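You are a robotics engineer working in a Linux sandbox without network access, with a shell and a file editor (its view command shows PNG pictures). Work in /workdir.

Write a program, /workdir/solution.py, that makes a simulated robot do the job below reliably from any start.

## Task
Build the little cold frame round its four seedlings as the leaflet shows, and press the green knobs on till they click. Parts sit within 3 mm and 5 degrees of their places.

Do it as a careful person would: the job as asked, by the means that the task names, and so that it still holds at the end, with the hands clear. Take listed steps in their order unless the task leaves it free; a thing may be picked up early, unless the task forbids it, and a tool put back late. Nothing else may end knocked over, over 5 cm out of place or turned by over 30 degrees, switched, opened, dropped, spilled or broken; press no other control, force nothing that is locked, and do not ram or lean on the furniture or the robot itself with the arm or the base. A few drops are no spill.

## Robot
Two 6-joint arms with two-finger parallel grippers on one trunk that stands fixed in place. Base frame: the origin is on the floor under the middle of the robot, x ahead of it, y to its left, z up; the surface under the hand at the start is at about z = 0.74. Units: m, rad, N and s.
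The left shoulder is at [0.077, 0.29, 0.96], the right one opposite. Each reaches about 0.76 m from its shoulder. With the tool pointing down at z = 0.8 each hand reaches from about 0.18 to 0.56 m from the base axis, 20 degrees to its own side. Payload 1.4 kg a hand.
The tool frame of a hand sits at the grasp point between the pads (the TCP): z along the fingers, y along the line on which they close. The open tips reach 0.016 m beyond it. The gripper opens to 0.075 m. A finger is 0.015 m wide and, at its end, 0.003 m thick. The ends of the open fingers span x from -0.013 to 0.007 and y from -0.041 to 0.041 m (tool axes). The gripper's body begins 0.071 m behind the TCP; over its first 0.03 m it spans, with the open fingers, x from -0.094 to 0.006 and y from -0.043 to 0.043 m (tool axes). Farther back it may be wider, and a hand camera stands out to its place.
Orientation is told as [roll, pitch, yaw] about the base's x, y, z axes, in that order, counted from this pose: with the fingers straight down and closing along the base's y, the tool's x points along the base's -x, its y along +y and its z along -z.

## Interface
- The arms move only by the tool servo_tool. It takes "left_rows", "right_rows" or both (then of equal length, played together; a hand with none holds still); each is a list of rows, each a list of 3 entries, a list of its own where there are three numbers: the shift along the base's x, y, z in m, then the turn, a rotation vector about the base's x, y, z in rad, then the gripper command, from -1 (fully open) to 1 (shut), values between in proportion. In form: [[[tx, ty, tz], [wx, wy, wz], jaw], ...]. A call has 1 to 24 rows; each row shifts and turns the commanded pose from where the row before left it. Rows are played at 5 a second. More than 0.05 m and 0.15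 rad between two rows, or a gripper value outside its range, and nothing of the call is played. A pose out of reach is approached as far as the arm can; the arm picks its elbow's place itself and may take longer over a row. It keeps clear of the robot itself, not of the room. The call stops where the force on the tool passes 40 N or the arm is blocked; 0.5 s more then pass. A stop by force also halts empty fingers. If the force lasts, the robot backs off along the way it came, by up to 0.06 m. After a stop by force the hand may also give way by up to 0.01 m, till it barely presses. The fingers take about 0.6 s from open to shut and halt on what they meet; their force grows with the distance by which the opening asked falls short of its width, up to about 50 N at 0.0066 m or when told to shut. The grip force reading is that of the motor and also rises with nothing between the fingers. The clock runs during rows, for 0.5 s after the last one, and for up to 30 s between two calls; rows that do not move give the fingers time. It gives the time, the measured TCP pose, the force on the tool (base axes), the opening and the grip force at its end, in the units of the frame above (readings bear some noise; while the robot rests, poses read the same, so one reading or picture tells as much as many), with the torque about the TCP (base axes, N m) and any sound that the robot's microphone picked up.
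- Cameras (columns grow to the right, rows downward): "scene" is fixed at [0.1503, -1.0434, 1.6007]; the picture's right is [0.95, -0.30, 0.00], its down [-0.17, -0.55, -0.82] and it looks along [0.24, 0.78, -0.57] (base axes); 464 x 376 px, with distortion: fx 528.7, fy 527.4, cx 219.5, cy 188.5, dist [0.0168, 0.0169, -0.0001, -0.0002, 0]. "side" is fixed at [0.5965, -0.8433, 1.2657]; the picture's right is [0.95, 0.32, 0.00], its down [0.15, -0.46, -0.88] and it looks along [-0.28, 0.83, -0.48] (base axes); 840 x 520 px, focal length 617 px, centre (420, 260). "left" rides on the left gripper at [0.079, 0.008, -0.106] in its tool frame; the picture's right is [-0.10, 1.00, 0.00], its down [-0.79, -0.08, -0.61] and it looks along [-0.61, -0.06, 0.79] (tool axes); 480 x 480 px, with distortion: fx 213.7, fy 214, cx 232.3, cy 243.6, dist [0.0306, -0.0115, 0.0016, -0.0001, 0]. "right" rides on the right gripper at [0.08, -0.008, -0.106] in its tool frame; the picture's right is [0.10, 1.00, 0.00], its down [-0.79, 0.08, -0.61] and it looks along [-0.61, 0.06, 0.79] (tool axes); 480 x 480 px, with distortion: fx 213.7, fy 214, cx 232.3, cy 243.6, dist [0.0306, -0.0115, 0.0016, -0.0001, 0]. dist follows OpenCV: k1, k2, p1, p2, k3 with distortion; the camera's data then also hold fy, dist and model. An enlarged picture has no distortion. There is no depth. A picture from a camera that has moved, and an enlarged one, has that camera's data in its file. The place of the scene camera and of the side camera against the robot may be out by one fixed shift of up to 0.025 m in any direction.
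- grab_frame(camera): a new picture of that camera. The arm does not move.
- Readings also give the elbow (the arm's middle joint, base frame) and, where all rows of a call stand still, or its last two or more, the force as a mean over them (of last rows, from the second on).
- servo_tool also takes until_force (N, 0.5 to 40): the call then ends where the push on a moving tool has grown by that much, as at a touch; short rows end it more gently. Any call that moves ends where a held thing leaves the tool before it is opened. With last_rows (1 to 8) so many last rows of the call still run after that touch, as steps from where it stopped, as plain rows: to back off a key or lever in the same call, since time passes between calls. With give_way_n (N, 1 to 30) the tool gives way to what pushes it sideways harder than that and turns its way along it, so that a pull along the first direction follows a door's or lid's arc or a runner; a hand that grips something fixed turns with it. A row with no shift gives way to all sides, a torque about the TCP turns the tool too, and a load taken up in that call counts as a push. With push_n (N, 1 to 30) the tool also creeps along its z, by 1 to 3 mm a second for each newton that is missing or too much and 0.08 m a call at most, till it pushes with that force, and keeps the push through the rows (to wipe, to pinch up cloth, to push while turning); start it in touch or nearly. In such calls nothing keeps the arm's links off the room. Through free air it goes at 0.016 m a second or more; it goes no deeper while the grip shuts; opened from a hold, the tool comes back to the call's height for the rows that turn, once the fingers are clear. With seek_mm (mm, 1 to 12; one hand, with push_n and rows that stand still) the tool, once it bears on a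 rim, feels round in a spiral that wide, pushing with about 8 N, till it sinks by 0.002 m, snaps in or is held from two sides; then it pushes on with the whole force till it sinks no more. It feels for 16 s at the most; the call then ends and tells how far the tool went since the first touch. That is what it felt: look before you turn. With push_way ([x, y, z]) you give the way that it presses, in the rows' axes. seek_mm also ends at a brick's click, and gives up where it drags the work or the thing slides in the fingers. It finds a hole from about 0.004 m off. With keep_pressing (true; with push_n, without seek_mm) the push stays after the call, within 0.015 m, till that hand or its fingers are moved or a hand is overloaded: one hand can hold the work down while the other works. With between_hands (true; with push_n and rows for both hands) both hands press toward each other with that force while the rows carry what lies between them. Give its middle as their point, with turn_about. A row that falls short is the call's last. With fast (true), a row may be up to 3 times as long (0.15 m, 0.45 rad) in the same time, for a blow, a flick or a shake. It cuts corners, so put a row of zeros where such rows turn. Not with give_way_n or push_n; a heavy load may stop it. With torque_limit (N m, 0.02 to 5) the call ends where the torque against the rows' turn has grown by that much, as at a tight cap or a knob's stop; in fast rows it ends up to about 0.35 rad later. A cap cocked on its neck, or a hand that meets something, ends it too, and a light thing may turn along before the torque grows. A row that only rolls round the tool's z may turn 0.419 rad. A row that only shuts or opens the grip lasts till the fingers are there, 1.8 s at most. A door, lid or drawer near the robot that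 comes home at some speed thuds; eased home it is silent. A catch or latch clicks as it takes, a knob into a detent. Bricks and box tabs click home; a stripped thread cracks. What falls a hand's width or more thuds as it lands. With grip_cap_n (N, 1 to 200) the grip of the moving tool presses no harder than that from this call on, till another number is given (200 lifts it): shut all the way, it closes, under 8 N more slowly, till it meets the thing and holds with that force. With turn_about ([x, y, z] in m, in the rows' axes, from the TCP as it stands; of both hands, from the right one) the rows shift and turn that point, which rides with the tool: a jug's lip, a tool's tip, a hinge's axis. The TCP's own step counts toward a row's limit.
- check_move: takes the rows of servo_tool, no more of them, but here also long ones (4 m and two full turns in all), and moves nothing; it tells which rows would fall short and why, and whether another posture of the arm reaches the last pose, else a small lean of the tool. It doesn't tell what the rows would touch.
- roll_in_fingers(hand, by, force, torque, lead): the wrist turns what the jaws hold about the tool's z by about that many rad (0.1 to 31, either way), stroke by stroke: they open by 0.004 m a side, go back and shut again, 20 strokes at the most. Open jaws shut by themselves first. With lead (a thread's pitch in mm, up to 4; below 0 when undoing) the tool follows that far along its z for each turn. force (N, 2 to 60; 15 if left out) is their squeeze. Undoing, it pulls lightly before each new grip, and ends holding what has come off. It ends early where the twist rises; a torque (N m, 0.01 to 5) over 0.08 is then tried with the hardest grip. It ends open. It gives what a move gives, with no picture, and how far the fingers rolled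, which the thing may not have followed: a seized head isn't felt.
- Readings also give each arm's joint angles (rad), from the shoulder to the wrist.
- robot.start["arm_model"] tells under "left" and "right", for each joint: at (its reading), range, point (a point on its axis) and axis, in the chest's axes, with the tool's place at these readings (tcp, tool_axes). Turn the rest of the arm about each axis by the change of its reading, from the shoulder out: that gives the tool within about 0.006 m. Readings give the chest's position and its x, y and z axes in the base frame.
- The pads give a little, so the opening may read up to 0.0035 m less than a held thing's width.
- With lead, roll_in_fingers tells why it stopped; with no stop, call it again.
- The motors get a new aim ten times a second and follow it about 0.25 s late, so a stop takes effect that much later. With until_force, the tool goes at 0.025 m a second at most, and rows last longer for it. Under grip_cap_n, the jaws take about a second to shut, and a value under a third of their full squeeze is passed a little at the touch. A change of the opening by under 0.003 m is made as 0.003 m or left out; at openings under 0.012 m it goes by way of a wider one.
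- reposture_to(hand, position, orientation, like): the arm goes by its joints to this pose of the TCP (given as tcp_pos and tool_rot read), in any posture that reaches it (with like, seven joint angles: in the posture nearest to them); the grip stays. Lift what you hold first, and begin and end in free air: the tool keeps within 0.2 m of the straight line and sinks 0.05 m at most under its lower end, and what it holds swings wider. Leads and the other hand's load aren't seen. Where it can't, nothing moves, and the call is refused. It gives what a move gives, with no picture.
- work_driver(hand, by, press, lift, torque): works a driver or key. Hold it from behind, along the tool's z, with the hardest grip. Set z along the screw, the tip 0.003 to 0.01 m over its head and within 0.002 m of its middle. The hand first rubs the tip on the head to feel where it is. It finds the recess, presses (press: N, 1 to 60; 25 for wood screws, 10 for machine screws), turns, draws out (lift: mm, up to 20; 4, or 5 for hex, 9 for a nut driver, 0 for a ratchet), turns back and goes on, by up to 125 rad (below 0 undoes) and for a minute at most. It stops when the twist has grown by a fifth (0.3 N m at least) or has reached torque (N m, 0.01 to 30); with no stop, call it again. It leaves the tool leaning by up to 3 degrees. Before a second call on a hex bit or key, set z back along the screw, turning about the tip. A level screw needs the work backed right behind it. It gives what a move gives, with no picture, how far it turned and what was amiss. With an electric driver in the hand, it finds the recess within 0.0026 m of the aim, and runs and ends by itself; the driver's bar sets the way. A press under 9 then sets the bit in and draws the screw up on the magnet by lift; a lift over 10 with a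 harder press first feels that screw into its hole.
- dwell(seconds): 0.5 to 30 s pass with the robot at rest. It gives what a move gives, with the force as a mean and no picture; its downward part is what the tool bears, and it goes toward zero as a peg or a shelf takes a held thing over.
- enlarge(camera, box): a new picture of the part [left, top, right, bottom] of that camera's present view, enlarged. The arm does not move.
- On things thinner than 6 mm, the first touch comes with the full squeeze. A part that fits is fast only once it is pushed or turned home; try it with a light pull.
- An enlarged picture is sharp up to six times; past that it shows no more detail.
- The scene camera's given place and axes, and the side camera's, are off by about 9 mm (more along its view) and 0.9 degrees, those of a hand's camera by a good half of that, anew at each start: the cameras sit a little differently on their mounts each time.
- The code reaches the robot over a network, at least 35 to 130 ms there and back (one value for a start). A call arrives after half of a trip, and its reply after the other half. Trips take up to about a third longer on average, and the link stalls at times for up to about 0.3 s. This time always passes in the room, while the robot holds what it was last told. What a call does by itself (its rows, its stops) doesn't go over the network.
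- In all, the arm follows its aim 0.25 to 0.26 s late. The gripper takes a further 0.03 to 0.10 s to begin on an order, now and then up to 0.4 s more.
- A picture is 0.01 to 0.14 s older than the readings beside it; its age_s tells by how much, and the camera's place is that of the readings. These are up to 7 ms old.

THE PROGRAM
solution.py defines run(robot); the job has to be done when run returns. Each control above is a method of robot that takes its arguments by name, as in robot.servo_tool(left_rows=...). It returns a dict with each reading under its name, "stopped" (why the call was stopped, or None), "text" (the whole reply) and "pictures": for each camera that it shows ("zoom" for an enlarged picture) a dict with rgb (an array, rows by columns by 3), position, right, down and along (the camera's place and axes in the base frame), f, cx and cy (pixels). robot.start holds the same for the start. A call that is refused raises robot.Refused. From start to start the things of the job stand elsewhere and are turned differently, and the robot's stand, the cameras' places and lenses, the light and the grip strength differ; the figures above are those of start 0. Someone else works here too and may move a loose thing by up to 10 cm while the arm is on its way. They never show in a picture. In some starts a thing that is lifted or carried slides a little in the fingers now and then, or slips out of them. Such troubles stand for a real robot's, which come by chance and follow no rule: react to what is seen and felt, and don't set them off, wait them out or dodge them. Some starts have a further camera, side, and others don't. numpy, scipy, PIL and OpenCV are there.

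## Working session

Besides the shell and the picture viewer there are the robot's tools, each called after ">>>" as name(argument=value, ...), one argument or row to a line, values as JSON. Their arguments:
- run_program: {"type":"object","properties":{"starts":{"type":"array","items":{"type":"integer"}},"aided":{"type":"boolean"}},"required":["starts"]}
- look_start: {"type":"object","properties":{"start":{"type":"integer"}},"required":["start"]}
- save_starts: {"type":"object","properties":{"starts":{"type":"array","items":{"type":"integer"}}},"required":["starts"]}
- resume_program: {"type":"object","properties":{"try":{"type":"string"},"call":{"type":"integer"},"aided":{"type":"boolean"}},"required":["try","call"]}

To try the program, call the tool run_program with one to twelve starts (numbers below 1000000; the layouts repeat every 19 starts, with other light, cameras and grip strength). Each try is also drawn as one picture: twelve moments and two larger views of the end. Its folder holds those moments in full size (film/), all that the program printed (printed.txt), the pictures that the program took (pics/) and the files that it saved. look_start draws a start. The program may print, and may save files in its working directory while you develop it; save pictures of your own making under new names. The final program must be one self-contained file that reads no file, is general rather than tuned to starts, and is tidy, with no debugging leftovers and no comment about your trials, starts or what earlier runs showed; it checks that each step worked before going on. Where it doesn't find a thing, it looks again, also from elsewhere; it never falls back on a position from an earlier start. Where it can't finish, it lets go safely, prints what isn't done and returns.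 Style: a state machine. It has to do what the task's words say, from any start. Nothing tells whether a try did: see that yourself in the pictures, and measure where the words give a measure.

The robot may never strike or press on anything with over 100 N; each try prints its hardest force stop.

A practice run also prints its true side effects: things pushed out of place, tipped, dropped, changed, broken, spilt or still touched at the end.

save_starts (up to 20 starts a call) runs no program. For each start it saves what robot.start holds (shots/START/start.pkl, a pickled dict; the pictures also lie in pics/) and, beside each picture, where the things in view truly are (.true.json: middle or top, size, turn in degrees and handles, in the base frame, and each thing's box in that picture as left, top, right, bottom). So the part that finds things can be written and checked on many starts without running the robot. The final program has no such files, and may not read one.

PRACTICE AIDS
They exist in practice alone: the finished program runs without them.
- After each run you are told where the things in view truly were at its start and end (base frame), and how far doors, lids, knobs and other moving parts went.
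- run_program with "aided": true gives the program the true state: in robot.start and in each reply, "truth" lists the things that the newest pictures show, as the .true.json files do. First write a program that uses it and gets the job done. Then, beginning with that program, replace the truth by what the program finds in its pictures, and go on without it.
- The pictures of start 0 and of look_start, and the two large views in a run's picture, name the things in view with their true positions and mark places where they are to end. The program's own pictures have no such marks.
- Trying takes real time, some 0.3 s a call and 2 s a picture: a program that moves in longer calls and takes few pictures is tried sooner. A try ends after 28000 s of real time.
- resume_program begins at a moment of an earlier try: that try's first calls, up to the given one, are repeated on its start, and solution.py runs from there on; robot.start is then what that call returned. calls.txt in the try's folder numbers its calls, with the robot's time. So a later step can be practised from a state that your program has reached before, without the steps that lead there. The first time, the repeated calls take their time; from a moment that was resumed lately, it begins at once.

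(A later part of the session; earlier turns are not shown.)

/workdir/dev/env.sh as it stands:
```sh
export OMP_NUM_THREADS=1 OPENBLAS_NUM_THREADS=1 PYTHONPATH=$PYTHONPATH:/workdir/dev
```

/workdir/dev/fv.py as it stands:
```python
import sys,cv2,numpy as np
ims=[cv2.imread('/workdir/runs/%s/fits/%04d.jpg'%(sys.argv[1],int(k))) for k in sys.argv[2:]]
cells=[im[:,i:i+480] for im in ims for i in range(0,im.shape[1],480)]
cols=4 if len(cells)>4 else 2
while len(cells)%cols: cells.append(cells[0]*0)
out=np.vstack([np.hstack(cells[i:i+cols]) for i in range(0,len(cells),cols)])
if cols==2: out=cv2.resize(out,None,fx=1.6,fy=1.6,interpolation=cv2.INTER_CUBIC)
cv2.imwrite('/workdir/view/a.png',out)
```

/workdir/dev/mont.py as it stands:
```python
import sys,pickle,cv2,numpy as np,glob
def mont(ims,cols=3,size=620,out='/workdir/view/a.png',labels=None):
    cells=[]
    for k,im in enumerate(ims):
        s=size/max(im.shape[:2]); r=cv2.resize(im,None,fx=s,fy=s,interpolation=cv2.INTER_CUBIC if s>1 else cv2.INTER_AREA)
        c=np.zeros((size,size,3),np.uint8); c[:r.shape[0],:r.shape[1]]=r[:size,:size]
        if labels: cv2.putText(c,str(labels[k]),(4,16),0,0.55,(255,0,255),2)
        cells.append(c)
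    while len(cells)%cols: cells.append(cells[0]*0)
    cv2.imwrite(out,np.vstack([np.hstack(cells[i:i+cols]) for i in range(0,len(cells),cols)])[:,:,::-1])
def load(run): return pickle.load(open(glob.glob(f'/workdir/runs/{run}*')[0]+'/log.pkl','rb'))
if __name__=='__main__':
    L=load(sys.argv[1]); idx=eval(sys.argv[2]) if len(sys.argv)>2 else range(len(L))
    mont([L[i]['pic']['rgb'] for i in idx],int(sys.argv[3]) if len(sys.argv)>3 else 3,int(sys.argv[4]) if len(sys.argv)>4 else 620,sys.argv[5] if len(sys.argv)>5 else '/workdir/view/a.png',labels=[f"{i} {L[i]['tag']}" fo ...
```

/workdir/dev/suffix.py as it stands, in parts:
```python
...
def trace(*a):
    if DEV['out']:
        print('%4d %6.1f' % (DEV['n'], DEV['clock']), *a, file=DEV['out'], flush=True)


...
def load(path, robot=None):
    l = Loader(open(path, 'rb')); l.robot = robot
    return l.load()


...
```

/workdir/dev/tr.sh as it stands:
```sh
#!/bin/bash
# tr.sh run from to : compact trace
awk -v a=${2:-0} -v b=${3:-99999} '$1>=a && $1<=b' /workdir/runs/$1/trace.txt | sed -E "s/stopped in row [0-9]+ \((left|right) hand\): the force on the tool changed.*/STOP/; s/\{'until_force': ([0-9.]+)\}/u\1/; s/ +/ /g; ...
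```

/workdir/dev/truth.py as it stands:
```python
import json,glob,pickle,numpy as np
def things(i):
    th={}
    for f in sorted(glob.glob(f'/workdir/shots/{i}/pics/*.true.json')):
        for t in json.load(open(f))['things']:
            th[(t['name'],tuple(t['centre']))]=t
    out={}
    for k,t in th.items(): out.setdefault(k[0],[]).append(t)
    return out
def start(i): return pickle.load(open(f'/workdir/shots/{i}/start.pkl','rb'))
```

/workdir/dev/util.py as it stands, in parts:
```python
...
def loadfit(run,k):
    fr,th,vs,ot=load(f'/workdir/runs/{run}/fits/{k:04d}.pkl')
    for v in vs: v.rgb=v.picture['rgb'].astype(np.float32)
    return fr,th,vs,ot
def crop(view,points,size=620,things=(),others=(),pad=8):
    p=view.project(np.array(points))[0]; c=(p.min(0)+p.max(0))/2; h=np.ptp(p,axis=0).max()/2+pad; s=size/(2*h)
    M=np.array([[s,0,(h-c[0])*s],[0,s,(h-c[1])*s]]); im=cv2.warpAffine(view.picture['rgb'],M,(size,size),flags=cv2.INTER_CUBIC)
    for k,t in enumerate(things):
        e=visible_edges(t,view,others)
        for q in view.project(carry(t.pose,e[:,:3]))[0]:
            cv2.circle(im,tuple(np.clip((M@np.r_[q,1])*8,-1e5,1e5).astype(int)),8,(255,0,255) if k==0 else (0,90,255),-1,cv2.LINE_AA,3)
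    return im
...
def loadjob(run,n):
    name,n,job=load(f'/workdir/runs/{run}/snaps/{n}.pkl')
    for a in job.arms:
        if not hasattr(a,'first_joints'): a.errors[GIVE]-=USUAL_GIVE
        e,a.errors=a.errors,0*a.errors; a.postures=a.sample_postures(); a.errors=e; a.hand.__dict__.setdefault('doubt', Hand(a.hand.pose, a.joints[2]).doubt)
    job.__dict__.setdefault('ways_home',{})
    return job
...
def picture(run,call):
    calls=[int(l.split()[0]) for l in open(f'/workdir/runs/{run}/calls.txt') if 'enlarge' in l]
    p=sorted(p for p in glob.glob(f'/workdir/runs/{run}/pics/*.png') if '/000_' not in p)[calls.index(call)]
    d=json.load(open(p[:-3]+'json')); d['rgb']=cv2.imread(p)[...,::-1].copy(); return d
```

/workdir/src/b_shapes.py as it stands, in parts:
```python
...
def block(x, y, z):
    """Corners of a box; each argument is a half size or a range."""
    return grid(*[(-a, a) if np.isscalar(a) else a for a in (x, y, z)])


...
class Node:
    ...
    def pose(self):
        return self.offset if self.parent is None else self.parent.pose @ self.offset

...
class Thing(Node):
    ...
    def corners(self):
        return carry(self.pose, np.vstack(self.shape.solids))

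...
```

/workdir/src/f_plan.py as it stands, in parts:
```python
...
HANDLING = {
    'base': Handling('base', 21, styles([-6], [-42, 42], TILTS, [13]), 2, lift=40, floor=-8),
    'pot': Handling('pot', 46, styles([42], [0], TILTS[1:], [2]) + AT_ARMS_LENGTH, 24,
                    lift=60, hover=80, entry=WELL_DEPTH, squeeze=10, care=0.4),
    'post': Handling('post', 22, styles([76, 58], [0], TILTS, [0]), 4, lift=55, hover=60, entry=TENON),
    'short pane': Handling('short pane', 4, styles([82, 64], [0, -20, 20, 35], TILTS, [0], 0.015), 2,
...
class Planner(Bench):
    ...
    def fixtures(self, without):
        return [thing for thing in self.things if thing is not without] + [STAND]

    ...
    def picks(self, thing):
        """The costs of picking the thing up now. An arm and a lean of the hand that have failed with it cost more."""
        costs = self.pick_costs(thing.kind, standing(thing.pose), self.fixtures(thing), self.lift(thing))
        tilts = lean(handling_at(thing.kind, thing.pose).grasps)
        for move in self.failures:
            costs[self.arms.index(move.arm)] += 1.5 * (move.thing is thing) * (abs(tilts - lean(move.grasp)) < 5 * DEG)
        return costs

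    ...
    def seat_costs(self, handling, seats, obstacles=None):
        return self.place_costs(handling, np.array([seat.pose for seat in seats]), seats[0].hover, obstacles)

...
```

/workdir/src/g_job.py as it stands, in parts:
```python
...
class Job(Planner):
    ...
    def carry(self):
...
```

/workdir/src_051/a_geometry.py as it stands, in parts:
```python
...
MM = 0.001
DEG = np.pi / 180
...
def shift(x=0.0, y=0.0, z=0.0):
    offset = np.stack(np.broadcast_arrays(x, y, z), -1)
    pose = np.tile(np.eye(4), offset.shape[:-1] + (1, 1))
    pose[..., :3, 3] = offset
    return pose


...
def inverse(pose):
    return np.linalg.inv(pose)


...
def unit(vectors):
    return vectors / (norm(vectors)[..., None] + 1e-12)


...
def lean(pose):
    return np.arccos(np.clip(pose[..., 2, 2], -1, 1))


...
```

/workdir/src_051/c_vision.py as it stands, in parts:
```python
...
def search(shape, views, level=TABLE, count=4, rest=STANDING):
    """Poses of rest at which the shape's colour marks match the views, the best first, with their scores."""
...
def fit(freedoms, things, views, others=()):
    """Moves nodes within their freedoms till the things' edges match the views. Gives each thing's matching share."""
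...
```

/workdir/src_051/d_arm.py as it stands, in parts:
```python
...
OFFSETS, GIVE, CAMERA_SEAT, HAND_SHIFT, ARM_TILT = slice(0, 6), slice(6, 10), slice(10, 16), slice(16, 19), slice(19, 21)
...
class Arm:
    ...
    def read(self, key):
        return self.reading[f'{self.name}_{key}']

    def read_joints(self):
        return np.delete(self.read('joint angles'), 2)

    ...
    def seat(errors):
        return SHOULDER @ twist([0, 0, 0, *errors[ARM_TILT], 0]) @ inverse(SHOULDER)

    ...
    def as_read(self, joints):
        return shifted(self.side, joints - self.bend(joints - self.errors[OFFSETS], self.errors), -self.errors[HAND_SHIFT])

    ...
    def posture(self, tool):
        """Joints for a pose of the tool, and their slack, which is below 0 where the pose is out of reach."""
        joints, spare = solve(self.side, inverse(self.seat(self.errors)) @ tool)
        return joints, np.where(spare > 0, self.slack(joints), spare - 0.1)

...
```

```bash
cd /workdir/dev; . ./env.sh; W=130 bash tr.sh 052_start131 703 728 | grep rows; sed -n '712,717p' ../runs/052_start131/calls.txt | cut -c1-250; python fv.py 052_start131 192 193 194 200; cat > /tmp/x.py <<'E'
from util import *
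j=loadjob('052_start131',701); a=j.move.arm
print(a.joints,a.read_joints(),a.errors[OFFSETS],a.errors[HAND_SHIFT]*1000)
for h in (35,14,4,-3):
    q,s=a.posture(shift(z=h*MM)@j.goal.pose@inverse(j.move.thing.offset)); print(h,q,a.as_read(q),s)
j=loadjob('052_start131',680); m=j.move
pl=j.seat_costs(HANDLING['knob'],[m.seat],j.fixtures(m.thing))[0]; pk=j.picks(m.thing)
print(pl.min(2),pk.min(2),(pl+pk).min(2))
E
python /tmp/x.py
```

```text
704 r 2 rows u10 at [541.1, -20.6, 907.2] F [-0.2, -0.3, 0.7] w 20.1 g 50.9 
705 r 1 rows u10 at [542.3, -18.7, 906.4] F [0.1, -0.5, 1.2] w 20.1 g 50.9 
706 r 1 rows u10 at [543.3, -17.4, 907.1] F [0.0, 0.6, 0.4] w 20.1 g 50.1 
709 r 1 rows u10 at [543.5, -18.3, 907.1] F [0.6, 0.6, 0.9] w 20.1 g 51.1 
710 r 1 rows u10 at [543.5, -18.1, 907.2] F [-1.1, -0.6, -0.6] w 20.1 g 50.5 
713 r 1 rows u8 at [546.4, -15.7, 902.8] F [-0.8, -1.1, 2.6] w 20.1 g 50.8 
716 r 1 rows u10 at [553.8, -13.4, 901.5] F [-1.5, -1.6, 10.7] w 20.1 g 51.0 
722 r 1 rows u10 at [542.7, -20.1, 902.5] F [2.8, 1.8, 1.1] w 20.1 g 51.4 
723 r 1 rows u10 at [541.7, -19.7, 902.9] F [-0.4, -0.4, 0.1] w 20.1 g 51.2 
724 r 1 rows u10 at [543.3, -19.7, 903.8] F [2.9, 1.4, 0.7] w 20.1 g 51.1 
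725 r 1 rows u10 at [544.7, -19.8, 905.7] F [0.4, 0.1, 0.2] w 20.1 g 50.8 
728 r 1 rows u10 at [541.1, -21.4, 908.8] F [-1.8, -0.4, -1.8] w 20.1 g 51.4 
712 771.8 s enlarge
713 772.9 s servo_tool
714 773.0 s enlarge
715 773.0 s enlarge
716 774.2 s servo_tool
717 774.3 s enlarge
[0.55 0.7  1.21 0.54 1.65 0.11] [0.55 0.68 1.2  0.55 1.68 0.07] [-0.    0.01  0.   -0.   -0.02  0.04] [ 1.81 -1.54 -2.81]
35 [0.54 0.7  1.23 0.53 1.65 0.11] [0.55 0.68 1.22 0.54 1.67 0.07] 0.4098980484199954
14 [0.54 0.72 1.29 0.46 1.65 0.11] [0.55 0.7  1.28 0.47 1.67 0.07] 0.4412477166885223
4 [0.54 0.73 1.32 0.42 1.65 0.11] [0.55 0.7  1.31 0.43 1.67 0.07] 0.4544543176197173
-3 [0.54 0.73 1.33 0.4  1.65 0.11] [0.55 0.71 1.33 0.41 1.67 0.07] 0.46308375206405433
[[ inf  inf  inf  inf 0.66 1.28  inf]
 [ inf  inf  inf 0.85 0.57 0.52 0.49]] [[ inf  inf  inf  inf 2.03 2.22  inf]
 [ inf  inf  inf  inf 2.05 2.2   inf]] [[ inf  inf  inf  inf 2.69 3.5   inf]
 [ inf  inf  inf  inf 2.62 2.72  inf]]
```

View /workdir/view/a.png

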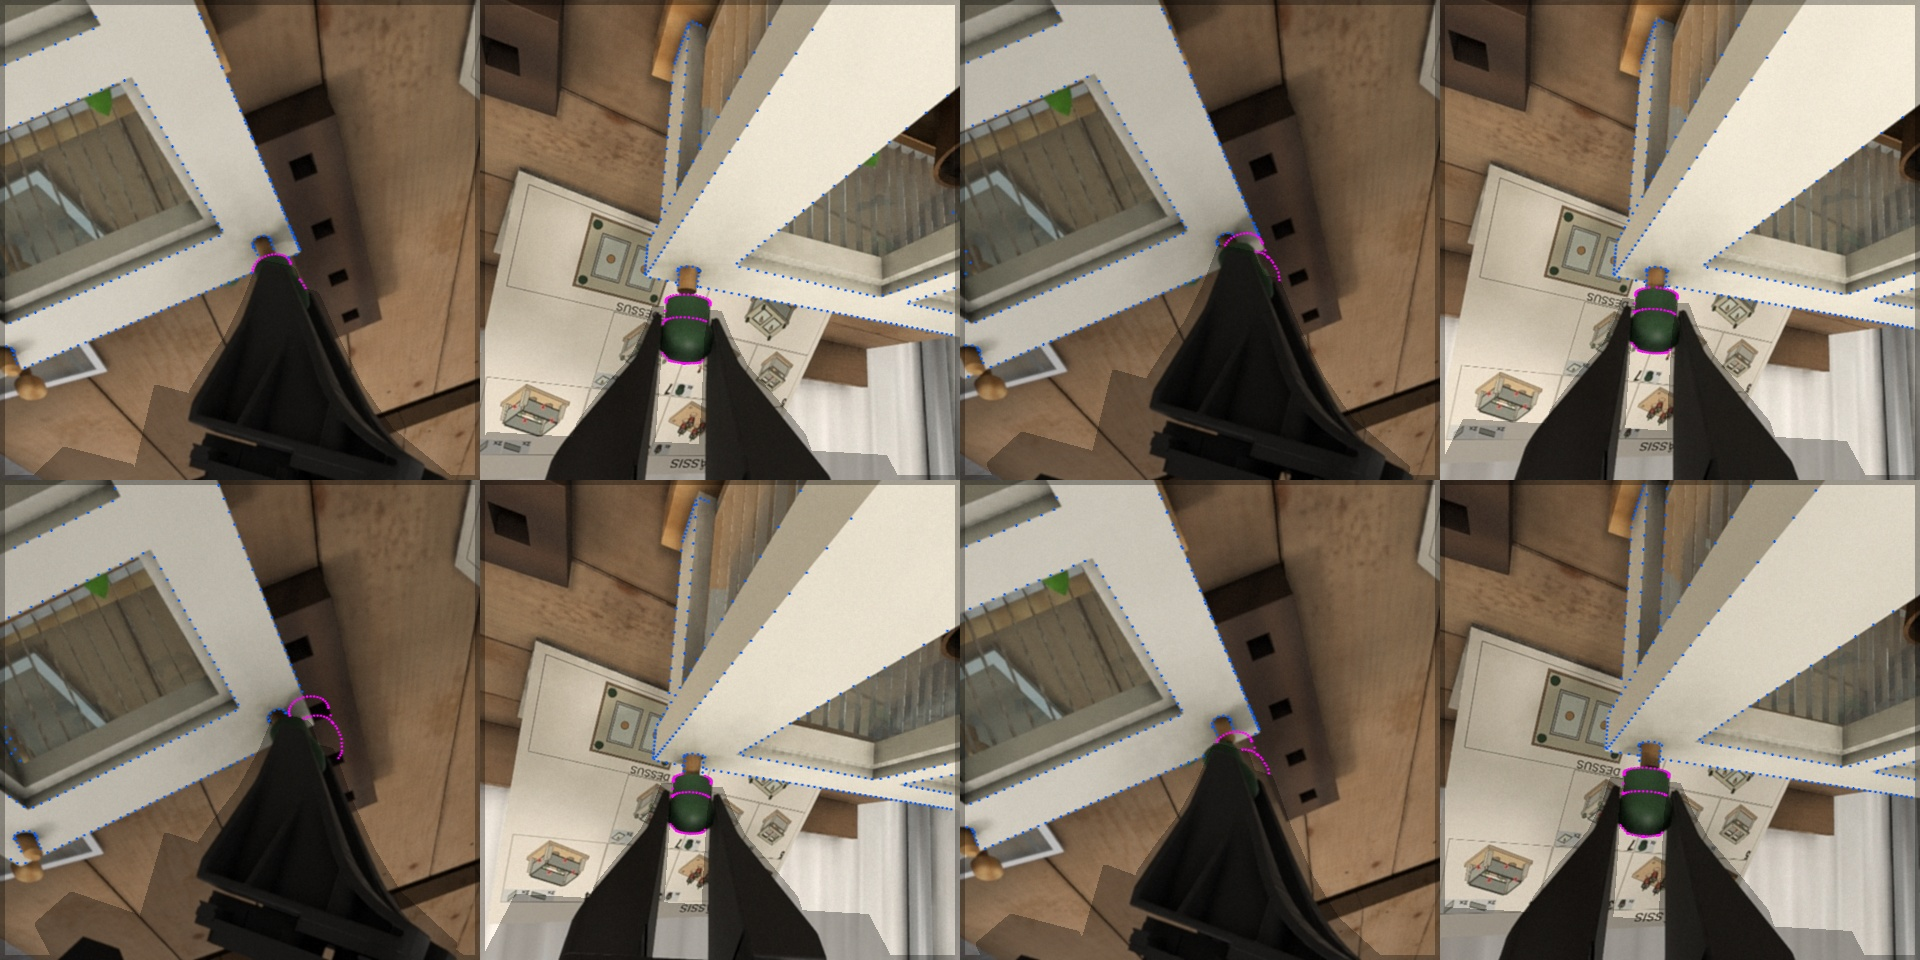

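```bash
cd /workdir/dev; . ./env.sh; cat > zv.py <<'E'
from util import *
rows=[]
for k in map(int,sys.argv[2:]):
    fr,th,vs,ot=loadfit(sys.argv[1],k); fit(fr,th,vs,ot)
    pts=carry(th[0].pose,block(16,16,(-16,28))*MM) if th[0].kind=='knob' else th[0].corners()
    cells=[]
    for v in vs:
        v.picture=dict(v.picture,rgb=(255*(v.picture['rgb']/255)**.55).astype(np.uint8))
        cells.append(crop(v,pts,400,th[:3],ot))
    rows.append(np.vstack(cells))
cv2.imwrite('/workdir/view/a.png',np.hstack(rows)[...,::-1])
E
python zv.py 052_start131 190 192 193 204 209
```

```text
(no output)
```

View /workdir/view/a.png

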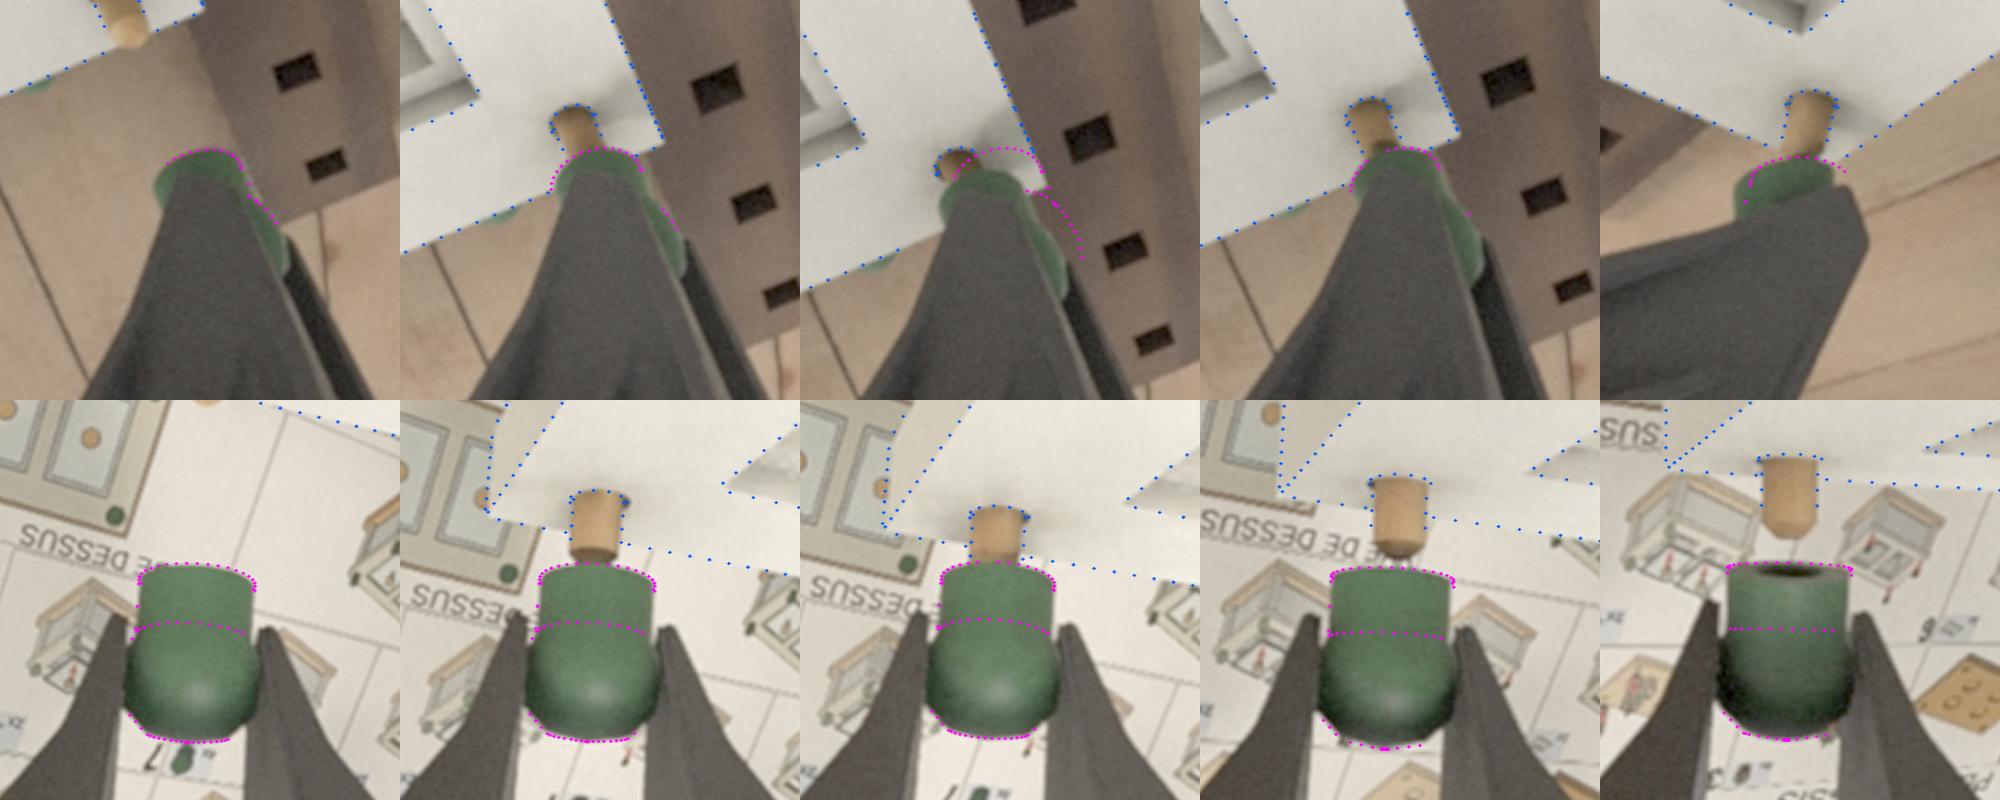

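```bash
cd /workdir/dev; . ./env.sh; cat > lo.py <<'E'
from util import *
import re
kinds=sys.argv[2].split(',') if len(sys.argv)>2 else ['knob']
rows=[]
num=lambda s:np.array([float(x) for x in re.findall(r'-?\d+\.?\d*(?:e-?\d+)?',s)])
for d in sorted(glob.glob('/workdir/runs/'+sys.argv[1])):
    run=os.path.basename(d); L=open(d+'/trace.txt').read().split('\n'); on=False; pos={}
    for i,l in enumerate(L):
        if 'STATE' in l:
            on='STATE insert' in l
            if on:
                j=load(f'{d}/snaps/{l.split()[0]}.pkl')[2]; m=j.move; on=m.thing.kind.split()[-1] in kinds and m.seat.parent is not None
                tool=j.goal.pose@inverse(m.thing.offset); u=unit((tool@shift(-.044,0,-.1664))[:2,3]-tool[:2,3])*-1; tilt=180-lean(tool)/DEG; k=0
                r=unit(tool[:2,3]-[.06,-.3*m.arm.side])
        if ' off ' in l: off=num(l.split('off')[1])[:3]; fresh=True
        if ' rows ' in l:
            p=num(re.search(r'at (\[.*?\])',l).group(1)); h=l.split()[2]
            if on and "'until_force': 8}" in l and fresh:
                fresh=False; k+=1; dd=p-pos[h]; F=num(re.search(r'F (\[.*?\])',l).group(1))
                nxt=num(next(x for x in L[i:] if ' off ' in x).split('off')[1])[:3]
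                rows.append((tilt,'%s %4s %s %s try%d tilt %2.0f cos %4.1f off f%5.1f s%5.1f z%5.1f | drift f%5.1f s%5.1f z%5.1f Fz %4.1f | end f%5.1f z%5.1f'%(run[:3]+run[9:],l.split()[0],m.thing.kind[:5],h,k,tilt,u@r,off[:2]@u,u[0]*off[1]-u[1]*off[0],off[2],dd[:2]@u,u[0]*dd[1]-u[1]*dd[0],dd[2],F[2],nxt[:2]@u,nxt[2])))
            pos[h]=p
for t,r in sorted(rows): print(r)
E
python lo.py '052*' knob
```

```text
052131  851 knob l try1 tilt  1 cos  0.2 off f  0.5 s  0.3 z 14.0 | drift f -0.3 s -0.2 z -9.8 Fz -0.2 | end f  1.1 z  1.7
052122  732 knob l try1 tilt  2 cos -0.0 off f  0.8 s -0.3 z 14.6 | drift f  0.7 s -0.0 z -8.0 Fz  0.2 | end f -3.1 z -5.2
052131  878 knob l try1 tilt 17 cos  1.0 off f  0.3 s  0.6 z 15.6 | drift f  0.3 s  0.1 z-11.0 Fz  0.8 | end f  1.0 z  2.5
052133  819 knob r try1 tilt 17 cos  1.0 off f -0.3 s  0.1 z 14.1 | drift f  0.8 s -0.1 z -8.4 Fz  0.7 | end f  1.3 z  2.6
05299  788 knob l try1 tilt 17 cos  1.0 off f  0.3 s -0.6 z 15.1 | drift f -0.4 s  0.5 z-10.1 Fz  0.0 | end f  0.2 z  2.4
052130  693 knob l try1 tilt 18 cos  1.0 off f -0.2 s  0.4 z 14.7 | drift f  0.1 s  0.7 z-11.5 Fz  1.6 | end f  0.3 z  0.9
052124  806 knob l try1 tilt 18 cos  1.0 off f  0.5 s -0.6 z 14.7 | drift f  0.5 s  0.5 z -8.7 Fz -0.2 | end f  1.5 z  1.7
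052133  781 knob l try1 tilt 18 cos  1.0 off f -0.3 s  0.4 z 13.9 | drift f -0.7 s  0.6 z -7.5 Fz  0.1 | end f  0.1 z  3.1
052124  881 knob l try1 tilt 18 cos  1.0 off f -0.5 s  0.1 z 13.8 | drift f -0.0 s  0.8 z -8.7 Fz -0.2 | end f  1.4 z  1.5
052130  801 knob l try1 tilt 18 cos  1.0 off f  0.2 s -0.1 z 15.2 | drift f  2.2 s -0.1 z -7.6 Fz  6.6 | end f  2.1 z  8.3
052133  738 knob l try1 tilt 18 cos  1.0 off f  0.4 s -0.4 z 16.3 | drift f -0.5 s  0.8 z-11.2 Fz -0.4 | end f  0.0 z  3.6
052122  614 knob l try1 tilt 19 cos  1.0 off f  0.4 s -0.3 z 12.6 | drift f  0.1 s -0.2 z -7.3 Fz  1.1 | end f  1.3 z  0.1
052122  652 knob l try1 tilt 19 cos  1.0 off f -0.8 s -0.7 z 13.0 | drift f  2.1 s  0.1 z -4.9 Fz  6.8 | end f  1.3 z  0.9
052132  639 knob l try1 tilt 19 cos  1.0 off f -0.9 s -0.5 z 13.0 | drift f  0.2 s -0.2 z -5.4 Fz  0.2 | end f  0.7 z  1.9
052124  847 knob l try1 tilt 19 cos  1.0 off f -0.1 s -0.5 z 15.4 | drift f -1.0 s -0.3 z -9.4 Fz -0.1 | end f -0.0 z  2.3
05299  753 knob r try1 tilt 19 cos  1.0 off f  0.0 s -0.0 z 14.5 | drift f -1.2 s  0.4 z -8.9 Fz  0.7 | end f  1.3 z  2.2
052132  677 knob l try1 tilt 19 cos  1.0 off f -0.7 s -0.5 z 13.7 | drift f  0.6 s -0.1 z -7.7 Fz  0.9 | end f  0.7 z  1.9
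052121  689 knob l try1 tilt 19 cos  1.0 off f  0.0 s  1.0 z 13.6 | drift f  0.7 s  0.5 z -7.7 Fz  1.1 | end f  0.4 z -0.1
052132  709 knob l try1 tilt 19 cos  1.0 off f  1.0 s  0.2 z 14.6 | drift f -0.7 s -0.2 z -9.2 Fz  0.6 | end f  0.9 z  0.7
052131  915 knob r try1 tilt 20 cos  1.0 off f  0.0 s -0.5 z 15.6 | drift f  0.9 s  0.2 z -8.9 Fz  1.4 | end f  4.0 z -0.1
052122  695 knob l try1 tilt 20 cos  1.0 off f  0.7 s -0.2 z 14.8 | drift f -0.1 s -0.6 z -9.7 Fz  1.1 | end f  1.4 z  0.9
052130  834 knob r try1 tilt 20 cos  1.0 off f  0.4 s  0.1 z 14.6 | drift f  0.2 s -0.4 z -9.1 Fz -0.3 | end f  1.0 z  1.6
05299  826 knob r try1 tilt 30 cos  1.0 off f -0.4 s -0.3 z 13.9 | drift f  1.4 s -0.3 z -6.3 Fz  0.0 | end f  1.5 z  1.7
052133  700 knob r try1 tilt 30 cos  1.0 off f  0.4 s  0.4 z 16.4 | drift f -0.7 s -0.2 z-12.9 Fz -0.2 | end f  1.7 z  1.2
052132  743 knob l try1 tilt 31 cos  1.0 off f -0.1 s  0.3 z 16.3 | drift f  0.1 s -0.0 z-11.5 Fz -0.5 | end f  1.4 z  0.8
052121  643 knob r try1 tilt 31 cos  1.0 off f  0.3 s  0.7 z 15.2 | drift f  2.4 s -1.3 z -5.5 Fz  1.4 | end f  1.6 z  8.7
052121  649 knob r try2 tilt 31 cos  1.0 off f  0.3 s -0.2 z 15.2 | drift f -1.3 s  1.0 z -3.7 Fz  0.6 | end f  1.1 z  0.6
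052124  767 knob l try1 tilt 31 cos  1.0 off f -0.7 s  0.9 z 16.3 | drift f  0.0 s  0.4 z -9.9 Fz  0.3 | end f  1.0 z  1.1
052121  607 knob l try1 tilt 31 cos  1.0 off f -0.3 s -0.1 z 15.4 | drift f -1.0 s  0.1 z-10.7 Fz  0.9 | end f  3.4 z  0.3
052121  572 knob l try1 tilt 33 cos  1.0 off f  0.8 s  0.9 z 16.3 | drift f  0.6 s -1.7 z-10.3 Fz  1.4 | end f  1.1 z  1.3
05299  713 knob r try1 tilt 40 cos  1.0 off f -0.2 s  0.1 z 13.6 | drift f -0.4 s -0.3 z -6.3 Fz  0.6 | end f  0.7 z  1.4
052131  713 knob r try1 tilt 40 cos  1.0 off f -0.3 s  0.6 z 13.5 | drift f  3.6 s  1.0 z -4.4 Fz  2.6 | end f  6.4 z  8.4
052131  752 knob r try2 tilt 40 cos  1.0 off f  0.3 s -1.2 z 15.3 | drift f  2.7 s -0.2 z -5.9 Fz  3.1 | end f -2.9 z  9.8
052131  763 knob r try3 tilt 40 cos  1.0 off f -0.6 s -0.5 z 14.4 | drift f  1.3 s  0.7 z -5.8 Fz  1.3 | end f  5.7 z  8.5
052131  786 knob r try4 tilt 40 cos  1.0 off f  1.1 s  0.1 z 15.4 | drift f  0.9 s -0.1 z -5.2 Fz  2.6 | end f  1.3 z 11.3
052130  723 knob l try1 tilt 41 cos  1.0 off f  0.5 s -0.4 z 13.3 | drift f  3.1 s  0.8 z -3.3 Fz  4.3 | end f  2.7 z 10.1
052130  735 knob l try2 tilt 41 cos  1.0 off f -0.8 s  0.1 z 13.4 | drift f  1.3 s -0.1 z -4.3 Fz -0.2 | end f  0.6 z 10.3
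052130  746 knob l try3 tilt 41 cos  1.0 off f -0.3 s  0.1 z 13.0 | drift f  0.7 s -0.4 z -3.9 Fz  0.0 | end f  0.8 z  9.8
052130  763 knob l try4 tilt 41 cos  1.0 off f  0.4 s  1.7 z 14.8 | drift f  0.3 s  0.1 z -8.7 Fz  1.3 | end f  2.0 z  0.8
```

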